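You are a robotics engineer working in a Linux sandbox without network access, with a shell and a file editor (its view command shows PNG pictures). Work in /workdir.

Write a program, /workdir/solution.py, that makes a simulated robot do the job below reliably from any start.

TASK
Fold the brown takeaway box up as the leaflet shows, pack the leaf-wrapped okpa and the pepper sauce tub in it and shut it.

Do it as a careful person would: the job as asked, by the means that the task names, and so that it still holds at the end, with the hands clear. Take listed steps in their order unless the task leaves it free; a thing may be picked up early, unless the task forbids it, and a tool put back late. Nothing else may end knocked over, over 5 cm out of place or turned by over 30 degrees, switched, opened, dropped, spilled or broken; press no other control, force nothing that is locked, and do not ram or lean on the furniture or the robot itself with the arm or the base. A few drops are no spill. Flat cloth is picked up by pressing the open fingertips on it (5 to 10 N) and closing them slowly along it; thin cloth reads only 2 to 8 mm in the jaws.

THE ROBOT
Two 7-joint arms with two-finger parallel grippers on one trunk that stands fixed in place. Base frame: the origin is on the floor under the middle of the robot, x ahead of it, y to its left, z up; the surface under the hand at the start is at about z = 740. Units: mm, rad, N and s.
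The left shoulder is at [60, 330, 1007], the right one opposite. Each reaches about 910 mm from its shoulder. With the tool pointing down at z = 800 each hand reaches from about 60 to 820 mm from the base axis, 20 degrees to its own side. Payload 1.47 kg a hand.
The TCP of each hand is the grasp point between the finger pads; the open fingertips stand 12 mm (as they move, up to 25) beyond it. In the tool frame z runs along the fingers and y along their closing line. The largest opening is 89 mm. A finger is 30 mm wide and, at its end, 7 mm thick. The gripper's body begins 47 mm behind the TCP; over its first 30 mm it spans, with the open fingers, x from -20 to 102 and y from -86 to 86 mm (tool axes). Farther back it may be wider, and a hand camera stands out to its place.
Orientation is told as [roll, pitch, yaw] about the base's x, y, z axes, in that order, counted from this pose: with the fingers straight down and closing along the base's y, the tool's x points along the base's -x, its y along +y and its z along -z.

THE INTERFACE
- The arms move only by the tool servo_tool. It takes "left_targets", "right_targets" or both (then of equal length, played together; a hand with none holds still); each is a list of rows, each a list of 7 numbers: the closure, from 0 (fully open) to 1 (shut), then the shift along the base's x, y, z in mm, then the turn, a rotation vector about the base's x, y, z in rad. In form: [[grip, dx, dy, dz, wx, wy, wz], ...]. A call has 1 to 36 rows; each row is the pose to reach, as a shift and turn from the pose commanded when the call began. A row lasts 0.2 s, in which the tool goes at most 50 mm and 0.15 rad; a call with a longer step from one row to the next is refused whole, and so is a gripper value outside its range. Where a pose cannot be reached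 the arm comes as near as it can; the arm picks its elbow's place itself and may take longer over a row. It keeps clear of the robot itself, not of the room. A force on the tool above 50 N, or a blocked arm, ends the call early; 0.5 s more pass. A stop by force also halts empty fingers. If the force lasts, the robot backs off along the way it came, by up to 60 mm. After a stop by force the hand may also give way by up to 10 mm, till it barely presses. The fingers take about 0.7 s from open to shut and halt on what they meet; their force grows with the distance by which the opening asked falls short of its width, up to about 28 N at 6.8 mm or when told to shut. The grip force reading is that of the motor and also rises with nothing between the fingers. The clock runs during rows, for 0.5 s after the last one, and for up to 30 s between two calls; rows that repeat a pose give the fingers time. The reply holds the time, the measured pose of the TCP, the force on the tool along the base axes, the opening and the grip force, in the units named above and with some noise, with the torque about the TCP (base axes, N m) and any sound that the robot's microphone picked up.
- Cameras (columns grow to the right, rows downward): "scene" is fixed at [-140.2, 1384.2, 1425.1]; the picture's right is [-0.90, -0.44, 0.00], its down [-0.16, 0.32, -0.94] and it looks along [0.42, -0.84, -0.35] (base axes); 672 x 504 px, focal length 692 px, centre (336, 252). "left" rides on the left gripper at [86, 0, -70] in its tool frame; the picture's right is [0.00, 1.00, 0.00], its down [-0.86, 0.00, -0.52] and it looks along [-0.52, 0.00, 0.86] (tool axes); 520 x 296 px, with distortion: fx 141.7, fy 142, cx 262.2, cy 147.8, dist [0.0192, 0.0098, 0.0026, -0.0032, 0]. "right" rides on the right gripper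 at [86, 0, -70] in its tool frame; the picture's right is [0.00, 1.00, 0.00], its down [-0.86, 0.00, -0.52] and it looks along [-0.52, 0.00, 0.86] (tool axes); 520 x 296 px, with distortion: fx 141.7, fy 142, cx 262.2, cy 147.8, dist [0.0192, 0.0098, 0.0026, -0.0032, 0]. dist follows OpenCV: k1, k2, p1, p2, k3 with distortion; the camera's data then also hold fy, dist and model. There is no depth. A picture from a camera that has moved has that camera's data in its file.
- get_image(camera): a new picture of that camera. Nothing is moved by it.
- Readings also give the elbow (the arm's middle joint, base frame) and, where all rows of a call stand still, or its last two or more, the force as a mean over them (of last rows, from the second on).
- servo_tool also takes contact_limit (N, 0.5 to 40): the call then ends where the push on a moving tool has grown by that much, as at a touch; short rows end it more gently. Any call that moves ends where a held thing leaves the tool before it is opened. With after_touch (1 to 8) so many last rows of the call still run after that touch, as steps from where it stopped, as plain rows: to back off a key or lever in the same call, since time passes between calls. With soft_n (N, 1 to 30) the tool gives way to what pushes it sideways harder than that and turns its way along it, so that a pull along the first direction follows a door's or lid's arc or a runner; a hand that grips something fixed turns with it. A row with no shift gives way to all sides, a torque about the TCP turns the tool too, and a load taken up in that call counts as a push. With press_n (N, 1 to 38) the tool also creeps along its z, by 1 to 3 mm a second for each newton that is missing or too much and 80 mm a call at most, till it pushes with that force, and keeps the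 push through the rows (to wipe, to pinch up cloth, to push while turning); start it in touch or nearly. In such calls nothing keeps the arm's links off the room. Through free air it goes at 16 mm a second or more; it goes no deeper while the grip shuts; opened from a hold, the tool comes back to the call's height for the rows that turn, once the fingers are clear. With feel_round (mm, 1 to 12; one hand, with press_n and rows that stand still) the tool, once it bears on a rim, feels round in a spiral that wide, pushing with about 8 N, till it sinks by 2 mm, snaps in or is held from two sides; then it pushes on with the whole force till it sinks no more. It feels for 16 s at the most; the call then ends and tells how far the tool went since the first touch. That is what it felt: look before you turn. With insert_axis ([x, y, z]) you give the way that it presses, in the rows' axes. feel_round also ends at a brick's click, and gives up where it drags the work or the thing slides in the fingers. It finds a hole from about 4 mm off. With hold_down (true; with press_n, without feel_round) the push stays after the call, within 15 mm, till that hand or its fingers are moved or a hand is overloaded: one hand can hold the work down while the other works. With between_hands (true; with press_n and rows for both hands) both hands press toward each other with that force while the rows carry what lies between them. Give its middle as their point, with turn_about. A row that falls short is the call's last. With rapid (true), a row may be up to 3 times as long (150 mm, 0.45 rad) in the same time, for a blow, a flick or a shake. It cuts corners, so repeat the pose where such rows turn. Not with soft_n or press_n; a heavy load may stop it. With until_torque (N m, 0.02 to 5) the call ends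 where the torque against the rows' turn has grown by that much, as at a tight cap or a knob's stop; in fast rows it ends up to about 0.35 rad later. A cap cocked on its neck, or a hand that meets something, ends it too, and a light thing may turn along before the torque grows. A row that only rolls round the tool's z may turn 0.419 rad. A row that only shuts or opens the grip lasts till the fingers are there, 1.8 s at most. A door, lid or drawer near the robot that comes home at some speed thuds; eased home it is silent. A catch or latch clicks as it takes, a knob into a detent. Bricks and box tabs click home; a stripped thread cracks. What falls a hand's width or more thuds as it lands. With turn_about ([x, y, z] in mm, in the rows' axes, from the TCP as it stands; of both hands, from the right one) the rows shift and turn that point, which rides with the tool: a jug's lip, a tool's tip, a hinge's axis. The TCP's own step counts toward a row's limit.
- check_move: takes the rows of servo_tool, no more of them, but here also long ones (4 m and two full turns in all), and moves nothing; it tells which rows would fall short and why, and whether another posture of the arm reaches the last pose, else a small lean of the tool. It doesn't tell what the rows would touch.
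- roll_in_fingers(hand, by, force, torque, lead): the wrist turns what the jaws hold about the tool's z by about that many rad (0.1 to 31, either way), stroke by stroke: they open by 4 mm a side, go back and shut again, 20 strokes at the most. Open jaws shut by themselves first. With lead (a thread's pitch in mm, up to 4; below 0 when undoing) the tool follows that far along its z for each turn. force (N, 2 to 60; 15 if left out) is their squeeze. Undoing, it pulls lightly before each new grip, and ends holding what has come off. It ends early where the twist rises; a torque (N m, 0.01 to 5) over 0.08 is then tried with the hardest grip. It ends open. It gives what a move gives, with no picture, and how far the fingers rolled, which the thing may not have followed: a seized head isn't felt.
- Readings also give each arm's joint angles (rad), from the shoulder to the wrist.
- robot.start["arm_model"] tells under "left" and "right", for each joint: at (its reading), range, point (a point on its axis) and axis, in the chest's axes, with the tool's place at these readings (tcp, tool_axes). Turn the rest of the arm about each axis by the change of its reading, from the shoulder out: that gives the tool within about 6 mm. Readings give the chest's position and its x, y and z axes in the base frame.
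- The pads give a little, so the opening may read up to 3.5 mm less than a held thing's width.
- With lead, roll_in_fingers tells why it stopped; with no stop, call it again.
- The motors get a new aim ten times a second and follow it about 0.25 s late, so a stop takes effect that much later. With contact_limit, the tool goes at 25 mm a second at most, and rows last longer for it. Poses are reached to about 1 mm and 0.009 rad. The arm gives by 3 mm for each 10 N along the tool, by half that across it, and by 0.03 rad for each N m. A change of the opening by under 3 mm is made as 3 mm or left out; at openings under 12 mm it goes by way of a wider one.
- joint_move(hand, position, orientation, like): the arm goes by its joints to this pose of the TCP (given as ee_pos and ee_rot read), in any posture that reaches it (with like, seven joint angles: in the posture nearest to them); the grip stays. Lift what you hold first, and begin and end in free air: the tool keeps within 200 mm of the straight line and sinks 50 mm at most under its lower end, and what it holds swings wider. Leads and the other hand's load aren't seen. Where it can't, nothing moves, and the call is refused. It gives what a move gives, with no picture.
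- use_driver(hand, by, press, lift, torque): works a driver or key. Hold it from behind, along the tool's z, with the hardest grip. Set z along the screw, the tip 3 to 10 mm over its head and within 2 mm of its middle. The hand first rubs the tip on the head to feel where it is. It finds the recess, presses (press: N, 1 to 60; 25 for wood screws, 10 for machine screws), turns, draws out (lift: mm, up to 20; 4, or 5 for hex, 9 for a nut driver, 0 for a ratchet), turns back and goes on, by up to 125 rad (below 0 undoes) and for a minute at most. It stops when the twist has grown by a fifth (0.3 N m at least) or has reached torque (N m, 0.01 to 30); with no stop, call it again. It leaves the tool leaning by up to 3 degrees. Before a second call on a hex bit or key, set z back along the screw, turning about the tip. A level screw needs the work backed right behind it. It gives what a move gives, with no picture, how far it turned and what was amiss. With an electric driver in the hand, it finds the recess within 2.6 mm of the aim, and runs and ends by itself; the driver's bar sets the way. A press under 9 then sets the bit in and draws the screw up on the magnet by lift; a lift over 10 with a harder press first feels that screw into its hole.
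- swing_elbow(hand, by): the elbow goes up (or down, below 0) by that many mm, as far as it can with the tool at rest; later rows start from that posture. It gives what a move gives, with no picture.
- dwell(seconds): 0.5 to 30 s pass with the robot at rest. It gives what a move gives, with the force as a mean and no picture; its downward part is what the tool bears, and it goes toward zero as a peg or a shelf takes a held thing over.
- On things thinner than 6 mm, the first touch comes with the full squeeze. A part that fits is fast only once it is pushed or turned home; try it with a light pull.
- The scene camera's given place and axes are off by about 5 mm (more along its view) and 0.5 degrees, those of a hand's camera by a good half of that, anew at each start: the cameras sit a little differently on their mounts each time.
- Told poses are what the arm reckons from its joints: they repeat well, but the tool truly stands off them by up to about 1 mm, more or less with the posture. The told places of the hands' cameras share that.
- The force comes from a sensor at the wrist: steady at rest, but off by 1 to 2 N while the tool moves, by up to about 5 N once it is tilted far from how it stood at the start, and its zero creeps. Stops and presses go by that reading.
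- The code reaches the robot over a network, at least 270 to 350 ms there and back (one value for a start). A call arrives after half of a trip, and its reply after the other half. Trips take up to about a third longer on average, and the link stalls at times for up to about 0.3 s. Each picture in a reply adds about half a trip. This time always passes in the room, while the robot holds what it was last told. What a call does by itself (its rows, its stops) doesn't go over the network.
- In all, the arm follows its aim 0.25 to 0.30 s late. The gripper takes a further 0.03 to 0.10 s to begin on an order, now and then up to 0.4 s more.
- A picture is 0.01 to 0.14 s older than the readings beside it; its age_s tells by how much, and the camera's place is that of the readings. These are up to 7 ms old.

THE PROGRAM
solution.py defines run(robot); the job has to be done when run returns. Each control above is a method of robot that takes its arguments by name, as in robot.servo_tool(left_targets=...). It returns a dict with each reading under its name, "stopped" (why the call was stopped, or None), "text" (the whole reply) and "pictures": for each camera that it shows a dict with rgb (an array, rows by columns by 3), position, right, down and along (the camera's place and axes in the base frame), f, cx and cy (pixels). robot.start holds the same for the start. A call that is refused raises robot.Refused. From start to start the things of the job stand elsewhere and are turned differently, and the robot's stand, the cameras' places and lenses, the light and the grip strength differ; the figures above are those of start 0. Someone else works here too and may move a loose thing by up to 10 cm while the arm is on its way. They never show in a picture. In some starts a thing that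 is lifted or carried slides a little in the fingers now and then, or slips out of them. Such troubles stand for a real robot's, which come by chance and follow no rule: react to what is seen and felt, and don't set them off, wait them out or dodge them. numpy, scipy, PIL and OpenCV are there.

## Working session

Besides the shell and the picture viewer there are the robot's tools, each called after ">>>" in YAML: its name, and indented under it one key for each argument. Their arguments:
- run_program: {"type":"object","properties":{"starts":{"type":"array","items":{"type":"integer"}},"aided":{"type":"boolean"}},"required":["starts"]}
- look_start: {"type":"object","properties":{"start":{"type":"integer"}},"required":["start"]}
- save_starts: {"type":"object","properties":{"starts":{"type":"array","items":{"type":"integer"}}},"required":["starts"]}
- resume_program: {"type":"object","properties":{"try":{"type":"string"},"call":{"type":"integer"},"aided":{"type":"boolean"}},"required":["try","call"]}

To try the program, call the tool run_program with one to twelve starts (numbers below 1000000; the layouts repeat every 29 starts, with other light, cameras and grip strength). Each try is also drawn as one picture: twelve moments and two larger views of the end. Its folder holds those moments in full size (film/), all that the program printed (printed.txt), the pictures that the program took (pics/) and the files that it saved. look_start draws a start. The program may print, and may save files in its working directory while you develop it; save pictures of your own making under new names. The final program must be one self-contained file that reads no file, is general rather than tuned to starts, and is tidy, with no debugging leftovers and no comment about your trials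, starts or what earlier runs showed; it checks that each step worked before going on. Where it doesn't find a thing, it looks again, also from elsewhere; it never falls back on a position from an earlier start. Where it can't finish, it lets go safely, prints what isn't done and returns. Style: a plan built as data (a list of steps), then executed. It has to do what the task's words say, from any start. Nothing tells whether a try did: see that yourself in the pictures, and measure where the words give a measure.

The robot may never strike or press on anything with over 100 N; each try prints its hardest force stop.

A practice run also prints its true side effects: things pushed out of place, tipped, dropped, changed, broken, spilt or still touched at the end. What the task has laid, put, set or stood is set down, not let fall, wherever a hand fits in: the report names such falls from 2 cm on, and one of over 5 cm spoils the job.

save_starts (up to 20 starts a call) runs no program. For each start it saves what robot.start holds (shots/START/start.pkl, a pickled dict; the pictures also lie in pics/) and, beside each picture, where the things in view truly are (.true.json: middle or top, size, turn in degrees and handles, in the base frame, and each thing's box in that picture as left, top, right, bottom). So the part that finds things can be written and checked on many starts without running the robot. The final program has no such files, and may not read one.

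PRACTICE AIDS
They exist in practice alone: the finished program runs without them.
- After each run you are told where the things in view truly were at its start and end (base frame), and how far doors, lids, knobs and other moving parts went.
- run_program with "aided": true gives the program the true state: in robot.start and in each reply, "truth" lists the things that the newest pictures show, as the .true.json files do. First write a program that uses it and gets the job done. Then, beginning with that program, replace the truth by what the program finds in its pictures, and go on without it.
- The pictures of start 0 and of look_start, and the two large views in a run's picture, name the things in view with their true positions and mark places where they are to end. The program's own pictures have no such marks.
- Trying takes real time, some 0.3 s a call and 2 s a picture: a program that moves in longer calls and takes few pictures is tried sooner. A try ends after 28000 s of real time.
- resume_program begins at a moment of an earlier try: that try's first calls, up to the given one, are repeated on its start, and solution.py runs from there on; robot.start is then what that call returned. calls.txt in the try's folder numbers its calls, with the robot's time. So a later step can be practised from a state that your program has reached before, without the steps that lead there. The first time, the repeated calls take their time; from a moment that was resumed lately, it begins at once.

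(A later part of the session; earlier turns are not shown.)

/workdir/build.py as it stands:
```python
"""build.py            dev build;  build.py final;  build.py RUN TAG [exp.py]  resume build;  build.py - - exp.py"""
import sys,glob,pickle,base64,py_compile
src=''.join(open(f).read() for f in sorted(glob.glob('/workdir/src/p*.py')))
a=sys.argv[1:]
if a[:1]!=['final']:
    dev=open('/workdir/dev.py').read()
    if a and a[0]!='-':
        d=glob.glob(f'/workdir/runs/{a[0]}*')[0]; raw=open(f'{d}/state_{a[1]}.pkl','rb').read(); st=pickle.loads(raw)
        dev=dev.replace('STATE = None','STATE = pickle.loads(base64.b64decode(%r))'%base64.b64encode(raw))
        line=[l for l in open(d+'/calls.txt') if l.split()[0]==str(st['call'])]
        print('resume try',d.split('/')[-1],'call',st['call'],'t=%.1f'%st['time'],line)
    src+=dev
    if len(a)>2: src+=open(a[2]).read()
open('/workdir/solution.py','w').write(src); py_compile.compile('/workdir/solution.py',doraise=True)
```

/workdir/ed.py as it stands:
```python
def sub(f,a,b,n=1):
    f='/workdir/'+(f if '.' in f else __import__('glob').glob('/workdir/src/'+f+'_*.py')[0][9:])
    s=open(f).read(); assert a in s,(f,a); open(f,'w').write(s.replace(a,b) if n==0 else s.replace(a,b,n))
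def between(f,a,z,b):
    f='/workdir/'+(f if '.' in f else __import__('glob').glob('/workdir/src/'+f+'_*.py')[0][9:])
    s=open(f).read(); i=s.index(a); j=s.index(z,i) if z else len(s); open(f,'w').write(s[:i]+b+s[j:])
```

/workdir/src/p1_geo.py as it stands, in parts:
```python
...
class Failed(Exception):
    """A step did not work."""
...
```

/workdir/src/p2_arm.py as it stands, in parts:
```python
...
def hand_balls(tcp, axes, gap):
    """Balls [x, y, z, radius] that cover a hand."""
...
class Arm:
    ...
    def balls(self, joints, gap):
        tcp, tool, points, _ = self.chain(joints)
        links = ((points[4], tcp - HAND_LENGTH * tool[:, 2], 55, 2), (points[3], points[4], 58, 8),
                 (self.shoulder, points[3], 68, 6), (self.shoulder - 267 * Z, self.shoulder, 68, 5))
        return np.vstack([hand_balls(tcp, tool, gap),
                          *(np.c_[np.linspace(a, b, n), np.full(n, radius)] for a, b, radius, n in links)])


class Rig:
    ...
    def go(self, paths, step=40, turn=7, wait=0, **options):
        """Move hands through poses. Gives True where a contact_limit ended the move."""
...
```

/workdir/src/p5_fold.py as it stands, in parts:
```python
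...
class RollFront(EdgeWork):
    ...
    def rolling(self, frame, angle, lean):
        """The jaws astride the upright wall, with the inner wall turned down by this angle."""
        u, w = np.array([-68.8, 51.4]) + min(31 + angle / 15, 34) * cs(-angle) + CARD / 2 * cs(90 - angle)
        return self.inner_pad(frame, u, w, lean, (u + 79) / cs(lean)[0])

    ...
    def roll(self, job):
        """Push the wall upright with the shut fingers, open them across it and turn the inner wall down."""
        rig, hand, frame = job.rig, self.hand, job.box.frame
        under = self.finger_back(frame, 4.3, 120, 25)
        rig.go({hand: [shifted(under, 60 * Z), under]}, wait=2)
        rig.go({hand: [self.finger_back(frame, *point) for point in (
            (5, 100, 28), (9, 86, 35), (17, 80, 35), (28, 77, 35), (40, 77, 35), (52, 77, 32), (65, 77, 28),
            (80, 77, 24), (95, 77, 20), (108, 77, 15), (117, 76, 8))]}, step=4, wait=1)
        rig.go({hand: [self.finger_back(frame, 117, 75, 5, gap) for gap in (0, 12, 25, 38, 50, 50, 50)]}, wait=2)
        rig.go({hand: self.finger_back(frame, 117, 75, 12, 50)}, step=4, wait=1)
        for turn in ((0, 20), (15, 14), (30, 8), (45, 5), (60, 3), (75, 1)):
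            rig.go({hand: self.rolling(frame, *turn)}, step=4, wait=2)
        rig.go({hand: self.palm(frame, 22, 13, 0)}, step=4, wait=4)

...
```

```bash
cd /workdir && sed -n 179,343p runs/064_start6/log.txt | cut -c1-210 | awk 'NR<45 || NR>88'; cat src/p7_plan.py
```

```text
== step 3 raise the front wall and lock it call 176 t=428 {'LBE': 87, 'LFE': 88, 'LS': 86, 'RBE': 88, 'RFE': 88, 'RS': 85}
   chose [465. 225.  10.] RollFront{'hand': 'right', 'yaw': -90} room 15 0.1s
177 J r:-165,1,100.9 g0 j[ 0.6  0.6  0.6  1.7 -0.5  1.  -0.3]
178 s r:-165,0,101.7 g44
179 J l:40,-1,122.2 g89 j[-0.7  0.6  1.   1.8 -0.3  1.4 -1. ]
180 s l:36,-1,110.4 g0
   fit rl err -0.0,-0.1,-0.4 share 0.97 doubt 0.3 
183 s l:35,0,5.2 g0
184 P l:35,-0,3.0 g0 F-9,6,30
185 P l:35,-0,3.0 g0 F-3,1,31
   fit r err -0.9,-0.5,-0.5 share 0.96 doubt 0.5 
187 s r:-167,0,7.5 g44
188 s r:-167,1,2.6 g44
189 s r:-167,1,2.1 g44
190 s r:-167,0,2.3 g44 F0,2,2
191 P r:-158,1,9.5 g46 G5.4 F-10,-1,1 IW=3 WT=3
192 P r:-154,-1,16.6 g48 G9.7 F-17,-3,4 IW=10 WT=10 box=474,236,9,t0
193 P r:-150,-0,22.3 g48 G9.6 F-18,-2,6 IW=18 WT=15
194 P r:-143,-0,30.0 g48 G8.7 F-14,1,10 IW=33 WT=13
195 s r:-123,-1,47.2 g36 F-5,4,12 IW=74 WT=6
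196 s r:-161,-7,97.1 g44 IW=36 WT=0
   fit r err -0.4,0.2,0.2 share 0.97 doubt 0.7 
198 s r:-208,-0,66.7 g0 j[ 0.9  0.5  0.4  2.  -0.9  0.8  0.2] right hand out of reach, approached as far as the arm can: row 4 (row 4: the arm would meet the other arm; short by 31.0 mm and 0.0 rad)
   FAILED a pose is out of reach
199 s r:-228,-0,130.6 g0
200 s l:43,2,113.8 g0 box=472,237,9,t0
   REFUSED joint_move it found no way there; nothing moved
   FAILED joint_move was refused: it found no way there; nothing moved
   REFUSED joint_move it found no way there; nothing moved
   FAILED joint_move was refused: it found no way there; nothing moved
201 J l:30,-1,125.7 g0 j[-0.9  0.5  1.2  1.9 -0.3  1.3 -0.6]
   REFUSED joint_move it found no way there; nothing moved
   FAILED joint_move was refused: it found no way there; nothing moved
202 J r:-158,-334,267.4 g0 j[ 0.1 -0.4  0.4  2.2  0.2  1.3 -2.7]
203 s r:-159,-333,280.1 g89
205 J r:-111,-290,279.9 g89 j[ 0.6 -0.1  0.1  2.   0.   1.3 -0.9]
207 J l:-74,68,267.9 g0 j[-2.   0.7  2.4  2.3 -0.5  1.5 -2.5]
208 s l:-74,68,280.1 g89
210 J l:-17,240,280.3 g89 j[-2.3  0.6  2.2  2.1 -0.5  1.4 -2.5]
   fit rrll err -0.2,-0.1,0.1 share 0.97 doubt 0.4  IW 40/36
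== step 3 raise the front wall and lock it call 211 t=496 {'IW': 36, 'LBE': 87, 'LFE': 88, 'LS': 86, 'RBE': 88, 'RFE': 88, 'RS': 85}
   chose [465. 225.  10.] RollFront{'hand': 'right', 'yaw': -90} room 15 0.1s
   chose via [468. 231.  10.] Pinch{'hand': 'left', 'side': 'left', 'yaw': 180} room 15 0.0s
212 J l:-0,97,139.1 g89 j[-1.8  0.5  1.9  2.4 -0.6  1.   0.6]
   fit l err 1.0,-0.4,0.1 share 1.0 doubt 0.6  IW 37/36
== step 3 raise the front wall and lock it call 257 t=612 {'IW': 36, 'LBE': 87, 'LFE': 87, 'LS': 86, 'RBE': 88, 'RFE': 88, 'RS': 82}
   chose [467. 225.  10.] RollFront{'hand': 'right', 'yaw': -90} room 15 0.0s
258 J l:56,238,292.4 g89 j[-2.   0.5  1.9  1.9 -0.5  1.4  0.1]
259 s l:56,239,279.2 g0
260 J r:-165,-1,101.0 g0 j[ 0.6  0.5  0.7  1.8 -0.5  1.  -0.3]
261 s r:-165,-1,101.7 g44
262 J l:36,-0,110.7 g0 F1,-1,-2 j[-0.7  0.6  1.   1.8 -0.3  1.4 -1. ]
   fit rl err 0.5,-0.2,0.1 share 0.97 doubt 0.3 
265 s l:35,-0,5.9 g0 F1,-1,-2
266 P l:36,-0,2.9 g0 F-8,6,30
267 P l:35,-0,2.9 g0 F-4,1,31 box=467,225,10,t0
   fit r err -0.7,-0.4,0.0 share 0.98 doubt 0.7 
269 s r:-209,-0,5.9 g0
270 s r:-87,-1,73.8 g43 F-1,-1,3 FW=60 IW=73 WT=11
271 s r:-69,0,62.1 g47 F-2,-1,9 FW=76 IW=79
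272 s r:-61,1,49.2 g50 G5.2 F-5,-1,7 FW=93 LFE=119 LS=84 RFE=108 WT=13
273 s r:-60,1,49.7 g48 G7.0 F-9,-7,17 LFE=122 LS=82 RFE=121
274 s r:-60,1,51.4 g45 G10.1 F-10,-10,27 IW=77 WT=17
275 s r:-60,2,52.0 g41 G14.5 F-10,-13,36 IW=68 LFE=124 RFE=123 WT=26
276 s r:-59,2,52.5 g39 F-6,-13,42 IW=65 WT=30
277 s r:-59,2,52.9 g38 F-2,-12,44 ARMS11 LS=84 RS=84
278 s r:-60,2,53.1 g36 F-0,-18,42 WT=32
279 s r:-61,4,60.2 g25 F-5,-2,10 FW=91 LFE=102 RFE=104 WT=30 j[ 0.4  0.8  0.7  1.7 -0.5  0.7 -0.5] stopped in row 6 (right hand): the force on the tool passed its limit at 51 N (the readings are from after the 
   FAILED stopped in row 6 (right hand): the force on the tool passed its limit at 51 N (the readings are from after the stop); the commanded pose is now the measured one
280 s r:-62,3,56.4 g39 F0,0,2 IW=72 LFE=92 RFE=92 WT=27 box=469,226,10,t0
281 s r:-64,-9,125.4 g39 FW=53 IW=43 LFE=88 RFE=88 WT=15
282 s l:51,-1,128.3 g0 F1,-1,-2
283 J r:-87,-387,290.9 g39 j[ 0.4 -0.2  0.   2.   0.   1.3 -1.2]
284 s r:-87,-386,289.7 g0
285 J l:-18,-1,157.6 g0 j[-1.5  0.5  1.9  2.3 -0.6  1.1  0.9]
286 s l:-17,-0,169.7 g89
   fit l err 1.7,-0.4,-0.4 share 1.0 doubt 1.0  FW 45/53 WT 44/15 IW 21/43
== step 3 raise the front wall and lock it call 287 t=679 {'FW': 53, 'IW': 43, 'LBE': 87, 'LFE': 88, 'LS': 84, 'RBE': 88, 'RFE': 88, 'RS': 85, 'WT': 15}
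   chose [485. 205.  20.] RollFront{'hand': 'right', 'yaw': -90} room 15 0.1s
   chose via [478. 215.  15.] Pinch{'hand': 'left', 'side': 'left', 'yaw': 180} room 15 0.0s
288 J l:3,96,138.7 g89 j[-1.8  0.5  1.9  2.4 -0.6  1.   0.6]
289 s l:2,95,127.2 g44
   fit l err 0.6,-0.6,-0.5 share 0.99 doubt 0.5 
291 s l:1,91,17.4 g44
292 s l:1,92,17.6 g3 LS=88
293 s l:1,92,18.7 g3 box=484,205,20,t0
294 s l:0,91,19.4 g24 LS=86
295 s l:1,93,130.5 g24
   fit l err -0.1,-1.1,-0.2 share 0.98 doubt 0.6 
297 J r:-166,-1,100.3 g0 j[ 0.4  0.4  0.8  1.9 -0.5  0.9 -0.5]
298 s r:-166,-1,102.8 g44
299 J l:35,-1,110.4 g24 F1,-1,-2 j[-0.6  0.6  1.   1.8 -0.3  1.3 -0.8]
300 s l:35,-1,110.5 g0 F0,-1,-2
   fit rl err 0.5,-0.7,-0.1 share 0.89 doubt 0.4 
303 s l:35,-1,5.0 g0 F1,-1,-2
304 P l:36,-0,2.8 g0 F-7,7,30
305 P l:36,-1,2.8 g0 F-4,3,31
   fit r err 0.4,-1.3,-0.1 share 0.88 doubt 1.0 
307 s r:-208,-1,7.1 g0
308 s r:-85,-1,74.7 g43 FW=74 IW=50 WT=18
309 s r:-67,-1,57.6 g47 FW=85 IW=63 WT=23
310 s r:-56,-2,46.2 g47 FW=90 IW=69 LFE=90 RFE=91 WT=26
311 s r:-56,-2,40.9 g44 F0,0,3 IW=78 WT=28
312 s r:-58,-1,35.2 g40 F0,0,3 IW=87 WT=31
313 s r:-61,-1,30.1 g35 IW=100 j[ 0.5  0.8  0.7  1.6 -0.7  0.9 -0.6] stopped in row 4 (right hand): the held thing left the tool; the commanded pose is now the measured one
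314 s r:-63,-0,26.7 g29 F-1,-1,7 IW=110
315 s r:-67,-1,23.2 g22 F-0,-0,6 IW=119 RS=86 WT=35
316 s r:-71,-0,21.7 g16 F1,-5,1 IW=123 WT=43 box=486,204,20,t0
317 s r:-71,1,33.0 g14 F2,-5,-2 LS=88 RS=88 WT=47
318 P r:-72,4,24.5 g12 F-10,-12,36 IW=107 WT=69
319 P r:-74,4,24.1 g10 F-10,-12,34 WT=72
320 P r:-70,4,21.7 g15 F-9,-9,36 IW=93 WT=88 j[-0.3  1.3  1.1  1.9 -0.4  0.3 -1.2] heard: click, click
321 D l:36,-1,3.0 g0 F-0,2,30 r:-71,5,21.3 g15 F-8,-8,35
322 s r:-73,6,25.1 g18 F1,2,9
323 s r:-72,3,86.4 g21
324 s l:47,2,113.3 g0 F1,-1,-2 box=486,206,19,t0
325 J r:-156,-344,288.5 g21 j[ 0.4 -0.2  0.   2.   0.   1.3 -1.2]
326 s r:-157,-344,291.1 g0
327 J l:-17,-3,157.9 g0 j[-1.3  0.5  1.8  2.2 -0.5  1.1  1.1]
328 s l:-15,-4,170.1 g89
   fit l err 1.4,-0.6,0.2 share 0.99 doubt 0.8 
# ---------------------------------------------------------------- the plan
# ways(job) gives the ways to do a step, station is where the box best lies for it (x, y, heading),
# and the step is done when the panels' angles are within their ranges and the food is in the box.
Step = namedtuple('Step', 'title ways station angles food', defaults=({}, ()))
TRIES = 6
UP, SQUARE = (65, 115), (78, 104)
ACROSS, ASLANT, ALONG = (450, 215, 0), (430, 110, 50), (440, 110, 85)

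PLAN = [
    Step('raise the sides', side_folds, ACROSS, {'left side': UP, 'right side': UP}),
    Step('turn the right ears in', lambda job: [FoldEars('right')], ACROSS, {'right front ear': UP, 'right back ear': UP}),
    Step('turn the left ears in', lambda job: [FoldEars('left')], ACROSS, {'left front ear': UP, 'left back ear': UP}),
    Step('raise the front wall and lock it', lambda job: [RollFront()], (485, 205, 10),
         {'front wall': SQUARE, 'wall top': SQUARE, 'inner wall': SQUARE}),
    Step('raise the back wall', tray_tips(90, 46), ASLANT, {'back wall': (30, 95)}),
    Step('fold the left wing', lid_folds('left wing', 200, (180, 0), (180, -50, 180, (-27, 10))), ASLANT,
         {'left wing': (83, 115)}),
    Step('fold the flap', lid_folds('flap', 269.7, (90, -90), (150, 0, -90, (-20, 0))), ALONG, {'flap': (58, 100)}),
    Step('fold the right wing', lid_folds('right wing', 205, (180, 0), (200, 45, -90, (-20, 0))), ALONG,
         {'right wing': (83, 115)}),
    Step('set the tray down', tray_tips(0), ALONG, {'base': (-8, 8)}),
    Step('pack the okpa', packings(OKPA, (90, -90)), ALONG, food=[OKPA.name]),
    Step('pack the sauce tub', packings(TUB, (180, 0)), ALONG, food=[TUB.name]),
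    Step('shut the lid', lambda job: [ShutLid()], ALONG, {'back wall': SQUARE, 'lid': SQUARE}),
]


def is_done(job, step):
    return set(job.packed) >= set(step.food) and all(
        low <= job.box.angles[name] <= high for name, (low, high) in step.angles.items())


def stations(job, station):
    """Places for the box, the best first: where it lies if that is near the station, then round the station."""
    here = job.box.frame
    if max(job.box.angles['left side'], job.box.angles['right side']) < UP[0]:
        return [here]
    best = Frame(*station)
    offsets = product(range(-60, 101, 20), range(-80, 121, 20), range(-30, 31, 10))
    frames = sorted((Frame(*best.place + offset) for offset in offsets), key=best.distance_to)
    return [here, *frames] if here.distance_to(best) < 60 else frames


def do(job, step):
    """Choose a place and a way with room enough, bring the box there and work on it."""
    def clearance(choice, floor):
        frame, way = choice
        stays = frame is job.box.frame and job.box.angles['base'] < 10
        least = ROOMY if stays else min(job.room.query(Box(frame, job.box.angles | tilt).placed())[0].min() - 5
                                        for tilt in ({}, {'base': 0}))
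        return min(least, job.clearance(way.poses(frame), floor)) if least > floor else least

    frame, way = best_of(product(stations(job, step.station), step.ways(job)), clearance)
    for _ in range(3):
        if job.box.frame.distance_to(frame) > 12:
            slide_box(job, frame)
    way.run(job)


def carry_out(job, step):
    """Work at a step till it is seen to be done. After a mishap the hands let go and the box is measured anew."""
    mishap = False
    for tries_left in range(TRIES, -1, -1):
        try:
            if mishap:
                job.let_go()
            if not job.surveyed:
                job.survey()
            elif mishap:
                job.find_again(step.angles)
            if is_done(job, step):
                return True
            if tries_left:
                do(job, step)
            mishap = False
        except Failed as trouble:
            print(f'While trying to {step.title}: {trouble}')
            mishap = True
    return False


def finish(job):
    job.let_go()
    for hand in HANDS:
        job.park(hand)


def run(robot):
    job = Job(robot)
    for number, step in enumerate(PLAN):
        if not carry_out(job, step):
            print('Not done:', '; '.join(step.title for step in PLAN[number:]))
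            break
    try:
        finish(job)
    except Failed as trouble:
        print(f'The hands may not be clear: {trouble}')
```

```bash
cd /workdir && python3 - <<'EOF'
import sys; sys.path.insert(0,'/workdir')
from ed import *
sub('p2', '''        return np.vstack([hand_balls(tcp, tool, gap),
''', '''        return np.vstack([hand_balls(tcp, tool, gap), [*self.shoulder, 118],
''')
sub('p5', '''            rig.go({hand: self.rolling(frame, *turn)}, step=4, wait=2)
''', '''            if rig.go({hand: self.rolling(frame, *turn)}, step=4, wait=2, contact_limit=14):
                raise Failed('the inner wall does not turn down')
''')
EOF
python3 build.py && time ./M 2>&1 | tail -32 | cut -c1-200
```

```text
0 worst [ 16. -13.] J 68 ELB 11:-373 12:-373 3s
1 worst [ 16. -12.] J 70 ELB -1:-384 11:-374 12:-374 4s
2 worst [ 16. -12.] J 68 ELB 9:-372 11:-373 12:-373 3s
3 worst [ 16. -13.] J 68 ELB -1:-411 9:-378 11:-373 12:-373 4s
4 worst [ 16. -13.] J 69 ELB -1:-525 11:-373 12:-373 4s
5 worst [ 16. -14.] J 68 ELB -1:-498 11:-373 12:-373 3s
6 worst [ 16. -13.] J 74 ELB 11:-381 12:-381 18s
7 worst [ 16. -13.] J 70 ELB 11:-374 12:-374 9s
8 worst [ 16. -13.] J 68 ELB -1:-476 11:-373 12:-373 3s
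9 worst [ 16. -13.] J 68 ELB 11:-374 12:-374 4s
10 worst [ 16. -13.] J 68 ELB -1:-461 11:-373 12:-373 3s
11 worst [ 16. -13.] J 74 ELB 11:-381 12:-381 8s
12 worst [ 16. -13.] J 69 ELB 11:-373 12:-373 3s
13 worst [ 16. -13.] J 68 ELB -1:-381 11:-374 12:-374 3s
14 worst [ 16. -13.] J 73 ELB 4s
15 worst [ 16. -13.] J 68 ELB 11:-373 12:-373 4s
16 worst [ 16. -14.] J 70 ELB -1:-441 11:-373 12:-373 4s
17 worst [ 16. -13.] J 68 ELB -1:-541 11:-374 12:-374 3s
18 worst [ 16. -13.] J 68 ELB -1:-497 11:-373 12:-373 3s
19 worst [ 16. -14.] J 68 ELB 11:-373 12:-373 3s
20 worst [ 16. -13.] J 71 ELB 11:-374 12:-374 4s
21 worst [ 16. -13.] J 68 ELB -1:-435 11:-373 12:-373 3s
22 worst [ 16. -13.] J 68 ELB -1:-428 11:-374 12:-374 3s
23 worst [ 16. -13.] J 66 ELB 4s
24 worst [ 16. -13.] J 69 ELB 0:-375 11:-373 12:-373 3s
25 worst [ 16. -14.] J 72 ELB -1:-388 11:-373 12:-373 4s
26 worst [ 16. -13.] J 68 ELB 11:-373 12:-373 3s
27 worst [ 16. -13.] J 69 ELB -1:-483 11:-373 12:-373 3s
28 worst [ 16. -14.] J 68 ELB -1:-466 11:-373 12:-373 3s
real	1m18.276s
user	2m6.318s
sys	0m1.043s
```

>>> run_program:
  starts: [2,3,5,6,8,9,12,13,15,17]
  aided: true

```text
start 2: the program ran to its end; ended at 1062 s after 420 calls; force stops 0; side effects: none; picture: runs/068_start2/film.png
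truly, at the start (base frame, mm): brown takeaway box middle [504.0, 182.0, 741.0], turned -65.0 degrees; leaf-wrapped okpa middle [459.0, -139.0, 765.0], turned 66.0 degrees; brown takeaway box inside top [506.0, 182.0, 743.0], turned -65.0 degrees; pepper sauce tub middle [537.0, -179.0, 764.0], turned 63.0 degrees; brown takeaway box left back ear middle [547.0, 330.0, 741.0], turned to 0.0 degrees (shut 90.0, open 0.0); brown takeaway box left lid wing middle [642.0, 362.0, 741.0], turned to 0.0 degrees (shut 90.0, open 0.0); brown takeaway box back wall middle [596.0, 224.0, 741.0], turned to -0.0 degrees (shut 90.0, open 0.0); brown takeaway box left side middle [455.0, 287.0, 741.0], turned to 0.0 degrees (shut 90.0, open 0.0); brown takeaway box lid middle [684.0, 265.0, 741.0], turned to 0.0 degrees (shut 90.0, open 0.0); serving board middle [497.0, -159.0, 744.0], turned 63.0 degrees; brown takeaway box lid flap middle [768.0, 303.0, 741.0], turned to 0.0 degrees (shut 90.0, open 0.0); brown takeaway box left front ear middle [362.0, 244.0, 741.0], turned to -0.0 degrees (shut 90.0, open 0.0); brown takeaway box right back ear middle [645.0, 118.0, 741.0], turned to 0.0 degrees (shut 90.0, open 0.0); brown takeaway box right lid wing middle [731.0, 170.0, 741.0], turned to 0.0 degrees (shut 90.0, open 0.0); brown takeaway box right front ear middle [460.0, 33.0, 741.0], turned to -0.0 degrees (shut 90.0, open 0.0); brown takeaway box front wall middle [412.0, 139.0, 741.0], turned to -0.0 degrees (shut 90.0, open 0.0)
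truly, at the end (base frame, mm): brown takeaway box middle [440.0, 103.0, 741.0], turned -6.0 degrees; serving board middle [497.0, -159.0, 744.0], turned 63.0 degrees; brown takeaway box wall top middle [432.0, 29.0, 792.0], turned to 86.2 degrees (shut 90.0, open 0.0); brown takeaway box front wall middle [432.0, 26.0, 767.0], turned to 89.4 degrees (shut 90.0, open 0.0); brown takeaway box lid flap middle [433.0, 38.0, 771.0], turned to 87.2 degrees (shut 90.0, open 0.0); brown takeaway box inner wall middle [433.0, 33.0, 767.0], turned to 93.0 degrees (shut 90.0, open 0.0); brown takeaway box lid middle [440.0, 110.0, 792.0], turned to 92.4 degrees (shut 90.0, open 0.0); box leaflet middle [780.0, -201.0, 873.0], turned -90.0 degrees; brown takeaway box right side middle [531.0, 93.0, 767.0], turned to 89.4 degrees (shut 90.0, open 0.0); brown takeaway box back wall middle [447.0, 180.0, 767.0], turned to 87.5 degrees (shut 90.0, open 0.0); brown takeaway box left lid wing middle [355.0, 115.0, 773.0], turned to 96.0 degrees (shut 90.0, open 0.0); brown takeaway box left side middle [348.0, 112.0, 767.0], turned to 89.4 degrees (shut 90.0, open 0.0)
truly, parts that move: brown takeaway box left back ear turns from 90 (shut) to 0 (open) degrees: 0 at the start, -27.2 to 147.9 on the way, 89.4 at the end; brown takeaway box left lid wing turns from 90 (shut) to 0 (open) degrees: 0 at the start, 0 to 161 on the way, 96 at the end; brown takeaway box back wall turns from 90 (shut) to 0 (open) degrees: -0 at the start, -0.3 to 90.5 on the way, 87.5 at the end; brown takeaway box left side turns from 90 (shut) to 0 (open) degrees: 0 at the start, 0 to 145.9 on the way, 89.4 at the end; brown takeaway box lid turns from 90 (shut) to 0 (open) degrees: 0 at the start, -0.4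 to 92.5 on the way, 92.4 at the end; brown takeaway box lid flap turns from 90 (shut) to 0 (open) degrees: 0 at the start, 0 to 126.8 on the way, 87.2 at the end; brown takeaway box left front ear turns from 90 (shut) to 0 (open) degrees: -0 at the start, -27.3 to 150.7 on the way, 89.6 at the end; brown takeaway box right back ear turns from 90 (shut) to 0 (open) degrees: 0 at the start, -20.3 to 151.8 on the way, 89.4 at the end
t=1062 {'BW': 88, 'FW': 89, 'IW': 93, 'LBE': 89, 'LFE': 90, 'LLW': 96, 'LS': 89, 'L': 92, 'LF': 87, 'RBE': 89, 'RFE': 90, 'RLW': 95, 'RS': 89, 'WT': 86}

start 3: the program ran to its end; ended at 1047 s after 419 calls; force stops 0; side effects: none; picture: runs/068_start3/film.png
truly, at the start (base frame, mm): brown takeaway box middle [533.0, 140.0, 741.0], turned -50.0 degrees; leaf-wrapped okpa middle [466.0, -154.0, 765.0], turned -109.0 degrees; brown takeaway box inside top [534.0, 142.0, 743.0], turned -50.0 degrees; pepper sauce tub middle [386.0, -121.0, 764.0], turned -112.0 degrees; brown takeaway box left side middle [459.0, 230.0, 741.0], turned to 0.0 degrees (shut 90.0, open 0.0); brown takeaway box left front ear middle [380.0, 165.0, 741.0], turned to -0.0 degrees (shut 90.0, open 0.0); serving board middle [427.0, -138.0, 744.0], turned -112.0 degrees; brown takeaway box left back ear middle [537.0, 295.0, 741.0], turned to 0.0 degrees (shut 90.0, open 0.0); brown takeaway box front wall middle [455.0, 76.0, 741.0], turned to -0.0 degrees (shut 90.0, open 0.0); brown takeaway box wall top middle [433.0, 58.0, 741.0], turned to -0.0 degrees (shut 90.0, open 0.0); brown takeaway box right front ear middle [528.0, -15.0, 741.0], turned to -0.0 degrees (shut 90.0, open 0.0); brown takeaway box inner wall middle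 [411.0, 40.0, 741.0], turned to -0.0 degrees (shut 90.0, open 0.0); brown takeaway box back wall middle [612.0, 205.0, 741.0], turned to -0.0 degrees (shut 90.0, open 0.0); brown takeaway box left lid wing middle [621.0, 351.0, 741.0], turned to 0.0 degrees (shut 90.0, open 0.0); brown takeaway box right side middle [607.0, 51.0, 741.0], turned to 0.0 degrees (shut 90.0, open 0.0); brown takeaway box lid middle [686.0, 267.0, 741.0], turned to 0.0 degrees (shut 90.0, open 0.0)
truly, at the end (base frame, mm): brown takeaway box middle [438.0, 103.0, 741.0], turned -6.0 degrees; serving board middle [427.0, -138.0, 744.0], turned -112.0 degrees; brown takeaway box wall top middle [431.0, 30.0, 792.0], turned to 85.7 degrees (shut 90.0, open 0.0); brown takeaway box front wall middle [430.0, 27.0, 767.0], turned to 89.4 degrees (shut 90.0, open 0.0); brown takeaway box lid flap middle [431.0, 38.0, 774.0], turned to 88.1 degrees (shut 90.0, open 0.0); brown takeaway box inner wall middle [431.0, 34.0, 767.0], turned to 93.5 degrees (shut 90.0, open 0.0); brown takeaway box lid middle [439.0, 110.0, 793.0], turned to 91.4 degrees (shut 90.0, open 0.0); brown takeaway box right side middle [529.0, 94.0, 767.0], turned to 89.4 degrees (shut 90.0, open 0.0); brown takeaway box back wall middle [446.0, 181.0, 767.0], turned to 87.4 degrees (shut 90.0, open 0.0); box leaflet middle [792.0, -225.0, 873.0], turned -100.0 degrees; brown takeaway box left lid wing middle [354.0, 115.0, 774.0], turned to 96.6 degrees (shut 90.0, open 0.0); brown takeaway box left side middle [347.0, 112.0, 767.0], turned to 89.4 degrees (shut 90.0, open 0.0); yellow t-shirt middle [650.0, 744.0, 775.0], its own corners (two of the hem, then the upper outer ends) [[645.0, 664.0, 742.0], [627.0, 739.0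, 741.0], [748.0, 761.0, 741.0], [577.0, 684.0, 743.0]], the middle of its top edge [702.0, 836.0, 742.0], 17% lying open
truly, parts that move: brown takeaway box left side turns from 90 (shut) to 0 (open) degrees: 0 at the start, 0 to 146.6 on the way, 89.4 at the end; brown takeaway box left front ear turns from 90 (shut) to 0 (open) degrees: -0 at the start, -27.9 to 148.5 on the way, 89.6 at the end; brown takeaway box left back ear turns from 90 (shut) to 0 (open) degrees: 0 at the start, -27.9 to 147.6 on the way, 89.4 at the end; brown takeaway box front wall turns from 90 (shut) to 0 (open) degrees: -0 at the start, -0.2 to 90.5 on the way, 89.4 at the end; brown takeaway box wall top turns from 90 (shut) to 0 (open) degrees: -0 at the start, -0 to 87.7 on the way, 85.7 at the end; brown takeaway box right front ear turns from 90 (shut) to 0 (open) degrees: -0 at the start, -19.4 to 152.3 on the way, 89.6 at the end; brown takeaway box inner wall turns from 90 (shut) to 0 (open) degrees: -0 at the start, -0 to 127.7 on the way, 93.5 at the end; brown takeaway box back wall turns from 90 (shut) to 0 (open) degrees: -0 at the start, -0.3 to 90.5 on the way, 87.4 at the end
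t=1047 {'BW': 87, 'FW': 89, 'IW': 94, 'LBE': 89, 'LFE': 90, 'LLW': 97, 'LS': 89, 'L': 91, 'LF': 88, 'RBE': 89, 'RFE': 90, 'RLW': 94, 'RS': 89, 'WT': 86}

start 5: the program ran to its end; ended at 996 s after 415 calls; force stops 0; side effects: none; picture: runs/068_start5/film.png
truly, at the start (base frame, mm): brown takeaway box middle [537.0, 27.0, 741.0], turned -92.0 degrees; leaf-wrapped okpa middle [465.0, -211.0, 765.0], turned 6.0 degrees; brown takeaway box inside top [539.0, 27.0, 743.0], turned -92.0 degrees; pepper sauce tub middle [469.0, -298.0, 764.0], turned 3.0 degrees; brown takeaway box left front ear middle [438.0, 147.0, 741.0], turned to -0.0 degrees (shut 90.0, open 0.0); brown takeaway box front wall middle [435.0, 31.0, 741.0], turned to -0.0 degrees (shut 90.0, open 0.0); brown takeaway box wall top middle [407.0, 31.0, 741.0], turned to -0.0 degrees (shut 90.0, open 0.0); brown takeaway box left side middle [541.0, 144.0, 741.0], turned to 0.0 degrees (shut 90.0, open 0.0); brown takeaway box inner wall middle [379.0, 32.0, 741.0], turned to -0.0 degrees (shut 90.0, open 0.0); brown takeaway box right front ear middle [431.0, -86.0, 741.0], turned to -0.0 degrees (shut 90.0, open 0.0); brown takeaway box left back ear middle [642.0, 141.0, 741.0], turned to 0.0 degrees (shut 90.0, open 0.0); brown takeaway box back wall middle [639.0, 24.0, 741.0], turned to -0.0 degrees (shut 90.0, open 0.0); brown takeaway box right side middle [533.0, -89.0, 741.0], turned to 0.0 degrees (shut 90.0, open 0.0); serving board middle [467.0, -253.0, 744.0], turned 3.0 degrees; brown takeaway box right back ear middle [635.0, -92.0, 741.0], turned to 0.0 degrees (shut 90.0, open 0.0); brown takeaway box left lid wing middle [742.0, 127.0, 741.0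], turned to 0.0 degrees (shut 90.0, open 0.0)
truly, at the end (base frame, mm): serving board middle [467.0, -253.0, 744.0], turned 3.0 degrees; brown takeaway box wall top middle [432.0, 29.0, 792.0], turned to 85.6 degrees (shut 90.0, open 0.0); brown takeaway box front wall middle [432.0, 26.0, 767.0], turned to 89.4 degrees (shut 90.0, open 0.0); brown takeaway box lid flap middle [433.0, 37.0, 773.0], turned to 87.8 degrees (shut 90.0, open 0.0); brown takeaway box inner wall middle [433.0, 33.0, 767.0], turned to 93.5 degrees (shut 90.0, open 0.0); box leaflet middle [704.0, -341.0, 873.0], turned -88.0 degrees; brown takeaway box lid middle [441.0, 109.0, 792.0], turned to 91.7 degrees (shut 90.0, open 0.0); yellow t-shirt middle [650.0, 694.0, 775.0], its own corners (two of the hem, then the upper outer ends) [[645.0, 614.0, 742.0], [627.0, 689.0, 741.0], [748.0, 711.0, 741.0], [577.0, 634.0, 743.0]], the middle of its top edge [702.0, 786.0, 742.0], 17% lying open; brown takeaway box right side middle [531.0, 92.0, 767.0], turned to 89.4 degrees (shut 90.0, open 0.0); brown takeaway box back wall middle [448.0, 179.0, 767.0], turned to 87.4 degrees (shut 90.0, open 0.0); brown takeaway box left lid wing middle [356.0, 115.0, 774.0], turned to 95.5 degrees (shut 90.0, open 0.0); brown takeaway box left side middle [349.0, 112.0, 767.0], turned to 89.4 degrees (shut 90.0, open 0.0)
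truly, parts that move: brown takeaway box left front ear turns from 90 (shut) to 0 (open) degrees: -0 at the start, -19.5 to 151.1 on the way, 89.6 at the end; brown takeaway box front wall turns from 90 (shut) to 0 (open) degrees: -0 at the start, -0.2 to 90.5 on the way, 89.4 at the end; brown takeaway box wall top turns from 90 (shut) to 0 (open) degrees: -0 at the start, -0 to 88.6 on the way, 85.6 at the end; brown takeaway box left side turns from 90 (shut) to 0 (open) degrees: 0 at the start, 0 to 143.2 on the way, 89.4 at the end; brown takeaway box inner wall turns from 90 (shut) to 0 (open) degrees: -0 at the start, -0 to 126.9 on the way, 93.5 at the end; brown takeaway box right front ear turns from 90 (shut) to 0 (open) degrees: -0 at the start, -22.4 to 145 on the way, 89.6 at the end; brown takeaway box left back ear turns from 90 (shut) to 0 (open) degrees: 0 at the start, -19.5 to 148.5 on the way, 89.4 at the end; brown takeaway box back wall turns from 90 (shut) to 0 (open) degrees: -0 at the start, -0.5 to 90.5 on the way, 87.4 at the end
t=996 {'BW': 87, 'FW': 89, 'IW': 94, 'LBE': 89, 'LFE': 90, 'LLW': 96, 'LS': 89, 'L': 92, 'LF': 88, 'RBE': 89, 'RFE': 90, 'RLW': 94, 'RS': 89, 'WT': 86}

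start 6: the program ran to its end; ended at 1192 s after 485 calls; force stops 0; side effects: none; picture: runs/068_start6/film.png
truly, at the start (base frame, mm): brown takeaway box middle [364.0, 241.0, 741.0], turned -99.0 degrees; leaf-wrapped okpa middle [407.0, -24.0, 765.0], turned -60.0 degrees; brown takeaway box inside top [366.0, 241.0, 743.0], turned -99.0 degrees; pepper sauce tub middle [330.0, -64.0, 764.0], turned -63.0 degrees; box leaflet middle [716.0, -114.0, 873.0], turned -93.0 degrees; brown takeaway box right lid wing middle [547.0, 106.0, 741.0], turned to 0.0 degrees (shut 90.0, open 0.0); serving board middle [370.0, -43.0, 744.0], turned -63.0 degrees; brown takeaway box right back ear middle [447.0, 111.0, 741.0], turned to 0.0 degrees (shut 90.0, open 0.0); brown takeaway box left side middle [382.0, 356.0, 741.0], turned to 0.0 degrees (shut 90.0, open 0.0); brown takeaway box left back ear middle [482.0, 341.0, 741.0], turned to 0.0 degrees (shut 90.0, open 0.0); brown takeaway box right side middle [347.0, 126.0, 741.0], turned to 0.0 degrees (shut 90.0, open 0.0); brown takeaway box lid middle [560.0, 211.0, 741.0], turned to 0.0 degrees (shut 90.0, open 0.0); brown takeaway box back wall middle [465.0, 226.0, 741.0], turned to -0.0 degrees (shut 90.0, open 0.0); brown takeaway box lid flap middle [651.0, 197.0, 741.0], turned to 0.0 degrees (shut 90.0, open 0.0); brown takeaway box left front ear middle [281.0, 372.0, 741.0], turned to -0.0 degrees (shut 90.0, open 0.0); brown takeaway box left lid wing middle [579.0, 315.0, 741.0], turned to 0.0 degrees (shut 90.0, open 0.0)
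truly, at the end (base frame, mm): serving board middle [370.0, -43.0, 744.0], turned -63.0 degrees; box leaflet middle [716.0, -114.0, 873.0], turned -93.0 degrees; brown takeaway box back wall middle [467.0, 246.0, 767.0], turned to 87.4 degrees (shut 90.0, open 0.0); brown takeaway box wall top middle [453.0, 96.0, 792.0], turned to 86.0 degrees (shut 90.0, open 0.0); brown takeaway box lid middle [461.0, 176.0, 793.0], turned to 91.7 degrees (shut 90.0, open 0.0); brown takeaway box inner wall middle [453.0, 99.0, 767.0], turned to 93.2 degrees (shut 90.0, open 0.0); brown takeaway box left side middle [369.0, 177.0, 767.0], turned to 89.4 degrees (shut 90.0, open 0.0); brown takeaway box right side middle [551.0, 160.0, 767.0], turned to 89.4 degrees (shut 90.0, open 0.0)
truly, parts that move: brown takeaway box right lid wing turns from 90 (shut) to 0 (open) degrees: 0 at the start, 0 to 160.1 on the way, 95.3 at the end; brown takeaway box right back ear turns from 90 (shut) to 0 (open) degrees: 0 at the start, -19.2 to 151.3 on the way, 89.4 at the end; brown takeaway box left side turns from 90 (shut) to 0 (open) degrees: 0 at the start, 0 to 145.3 on the way, 89.4 at the end; brown takeaway box left back ear turns from 90 (shut) to 0 (open) degrees: 0 at the start, -25.3 to 147.4 on the way, 89.4 at the end; brown takeaway box right side turns from 90 (shut) to 0 (open) degrees: 0 at the start, 0 to 143 on the way, 89.4 at the end; brown takeaway box lid turns from 90 (shut) to 0 (open) degrees: 0 at the start, -0.7 to 91.7 on the way, 91.7 at the end; brown takeaway box back wall turns from 90 (shut) to 0 (open) degrees: -0 at the start, -0.5 to 90.5 on the way, 87.4 at the end; brown takeaway box lid flap turns from 90 (shut) to 0 (open) degrees: 0 at the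 start, 0 to 124.4 on the way, 87.9 at the end
t=1192 {'BW': 87, 'FW': 89, 'IW': 93, 'LBE': 89, 'LFE': 90, 'LLW': 97, 'LS': 89, 'L': 92, 'LF': 88, 'RBE': 89, 'RFE': 90, 'RLW': 95, 'RS': 89, 'WT': 86}

start 8: the program ran to its end; ended at 1056 s after 423 calls; force stops 0; side effects: none; picture: runs/068_start8/film.png
truly, at the start (base frame, mm): brown takeaway box middle [487.0, 133.0, 741.0], turned -59.0 degrees; leaf-wrapped okpa middle [380.0, -239.0, 765.0], turned 110.0 degrees; brown takeaway box inside top [488.0, 134.0, 743.0], turned -59.0 degrees; pepper sauce tub middle [463.0, -214.0, 764.0], turned 107.0 degrees; box leaflet middle [704.0, -333.0, 873.0], turned -98.0 degrees; serving board middle [420.0, -227.0, 744.0], turned 107.0 degrees; brown takeaway box front wall middle [400.0, 81.0, 741.0], turned to -0.0 degrees (shut 90.0, open 0.0); brown takeaway box wall top middle [375.0, 66.0, 741.0], turned to -0.0 degrees (shut 90.0, open 0.0); brown takeaway box inner wall middle [352.0, 51.0, 741.0], turned to -0.0 degrees (shut 90.0, open 0.0); brown takeaway box right side middle [547.0, 33.0, 741.0], turned to 0.0 degrees (shut 90.0, open 0.0); brown takeaway box left side middle [426.0, 233.0, 741.0], turned to 0.0 degrees (shut 90.0, open 0.0); brown takeaway box right front ear middle [459.0, -20.0, 741.0], turned to -0.0 degrees (shut 90.0, open 0.0); brown takeaway box left front ear middle [339.0, 180.0, 741.0], turned to -0.0 degrees (shut 90.0, open 0.0); brown takeaway box back wall middle [574.0, 186.0, 741.0], turned to -0.0 degrees (shut 90.0, open 0.0); brown takeaway box right back ear middle [634.0, 86.0, 741.0], turned to 0.0 degrees (shut 90.0, open 0.0); brown takeaway box left back ear middle [513.0, 285.0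, 741.0], turned to 0.0 degrees (shut 90.0, open 0.0)
truly, at the end (base frame, mm): serving board middle [420.0, -227.0, 744.0], turned 107.0 degrees; brown takeaway box wall top middle [433.0, 28.0, 792.0], turned to 83.9 degrees (shut 90.0, open 0.0); brown takeaway box front wall middle [433.0, 25.0, 767.0], turned to 89.5 degrees (shut 90.0, open 0.0); brown takeaway box inner wall middle [433.0, 32.0, 768.0], turned to 95.2 degrees (shut 90.0, open 0.0); yellow t-shirt middle [600.0, 694.0, 775.0], its own corners (two of the hem, then the upper outer ends) [[595.0, 614.0, 742.0], [577.0, 689.0, 741.0], [698.0, 711.0, 741.0], [527.0, 634.0, 743.0]], the middle of its top edge [652.0, 786.0, 742.0], 17% lying open; box leaflet middle [704.0, -333.0, 873.0], turned -98.0 degrees; brown takeaway box lid middle [440.0, 108.0, 792.0], turned to 91.8 degrees (shut 90.0, open 0.0); brown takeaway box right side middle [531.0, 93.0, 767.0], turned to 89.4 degrees (shut 90.0, open 0.0); brown takeaway box back wall middle [447.0, 179.0, 767.0], turned to 87.4 degrees (shut 90.0, open 0.0); brown takeaway box left lid wing middle [356.0, 113.0, 773.0], turned to 96.4 degrees (shut 90.0, open 0.0); brown takeaway box left side middle [348.0, 110.0, 767.0], turned to 89.4 degrees (shut 90.0, open 0.0)
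truly, parts that move: brown takeaway box front wall turns from 90 (shut) to 0 (open) degrees: -0 at the start, -0.2 to 90.6 on the way, 89.5 at the end; brown takeaway box wall top turns from 90 (shut) to 0 (open) degrees: -0 at the start, -0 to 87.8 on the way, 83.9 at the end; brown takeaway box inner wall turns from 90 (shut) to 0 (open) degrees: -0 at the start, -0 to 128 on the way, 95.2 at the end; brown takeaway box right side turns from 90 (shut) to 0 (open) degrees: 0 at the start, 0 to 143.3 on the way, 89.4 at the end; brown takeaway box left side turns from 90 (shut) to 0 (open) degrees: 0 at the start, 0 to 146.7 on the way, 89.4 at the end; brown takeaway box right front ear turns from 90 (shut) to 0 (open) degrees: -0 at the start, -20 to 152.6 on the way, 89.6 at the end; brown takeaway box left front ear turns from 90 (shut) to 0 (open) degrees: -0 at the start, -27.9 to 149.4 on the way, 89.6 at the end; brown takeaway box back wall turns from 90 (shut) to 0 (open) degrees: -0 at the start, -0.6 to 90.5 on the way, 87.4 at the end
While trying to pack the sauce tub: the sauce tub has moved
t=1056 {'BW': 87, 'FW': 90, 'IW': 95, 'LBE': 89, 'LFE': 90, 'LLW': 96, 'LS': 89, 'L': 92, 'LF': 88, 'RBE': 89, 'RFE': 90, 'RLW': 94, 'RS': 89, 'WT': 84}

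start 9: the program ran to its end; ended at 1028 s after 417 calls; force stops 0; side effects: none; picture: runs/068_start9/film.png
truly, at the start (base frame, mm): brown takeaway box middle [428.0, 228.0, 741.0], turned -57.0 degrees; leaf-wrapped okpa middle [408.0, -102.0, 765.0], turned 97.0 degrees; brown takeaway box inside top [430.0, 229.0, 743.0], turned -57.0 degrees; pepper sauce tub middle [495.0, -96.0, 764.0], turned 94.0 degrees; serving board middle [450.0, -99.0, 744.0], turned 94.0 degrees; brown takeaway box left back ear middle [449.0, 381.0, 741.0], turned to 0.0 degrees (shut 90.0, open 0.0); brown takeaway box left side middle [364.0, 325.0, 741.0], turned to 0.0 degrees (shut 90.0, open 0.0); brown takeaway box back wall middle [513.0, 284.0, 741.0], turned to -0.0 degrees (shut 90.0, open 0.0); brown takeaway box right front ear middle [407.0, 74.0, 741.0], turned to -0.0 degrees (shut 90.0, open 0.0); brown takeaway box left lid wing middle [538.0, 427.0, 741.0], turned to 0.0 degrees (shut 90.0, open 0.0); brown takeaway box lid middle [594.0, 337.0, 741.0], turned to 0.0 degrees (shut 90.0, open 0.0); box leaflet middle [732.0, -185.0, 873.0], turned -89.0 degrees; brown takeaway box left front ear middle [279.0, 269.0, 741.0], turned to -0.0 degrees (shut 90.0, open 0.0); brown takeaway box right side middle [492.0, 130.0, 741.0], turned to 0.0 degrees (shut 90.0, open 0.0); brown takeaway box front wall middle [343.0, 172.0, 741.0], turned to -0.0 degrees (shut 90.0, open 0.0); brown takeaway box right back ear middle [577.0, 186.0, 741.0], turned to 0.0 degrees (shut 90.0, open 0.0)
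truly, at the end (base frame, mm): serving board middle [450.0, -99.0, 744.0], turned 94.0 degrees; brown takeaway box wall top middle [430.0, 29.0, 792.0], turned to 86.2 degrees (shut 90.0, open 0.0); brown takeaway box front wall middle [430.0, 25.0, 767.0], turned to 89.4 degrees (shut 90.0, open 0.0); brown takeaway box inner wall middle [431.0, 32.0, 767.0], turned to 93.0 degrees (shut 90.0, open 0.0); box leaflet middle [732.0, -185.0, 873.0], turned -89.0 degrees; brown takeaway box lid middle [439.0, 109.0, 792.0], turned to 91.9 degrees (shut 90.0, open 0.0); brown takeaway box right side middle [529.0, 92.0, 767.0], turned to 89.3 degrees (shut 90.0, open 0.0); brown takeaway box back wall middle [446.0, 179.0, 767.0], turned to 87.4 degrees (shut 90.0, open 0.0); brown takeaway box left side middle [347.0, 111.0, 767.0], turned to 89.3 degrees (shut 90.0, open 0.0); yellow t-shirt middle [600.0, 794.0, 775.0], its own corners (two of the hem, then the upper outer ends) [[595.0, 714.0, 742.0], [577.0, 789.0, 741.0], [698.0, 811.0, 741.0], [527.0, 734.0, 743.0]], the middle of its top edge [652.0, 886.0, 742.0], 17% lying open
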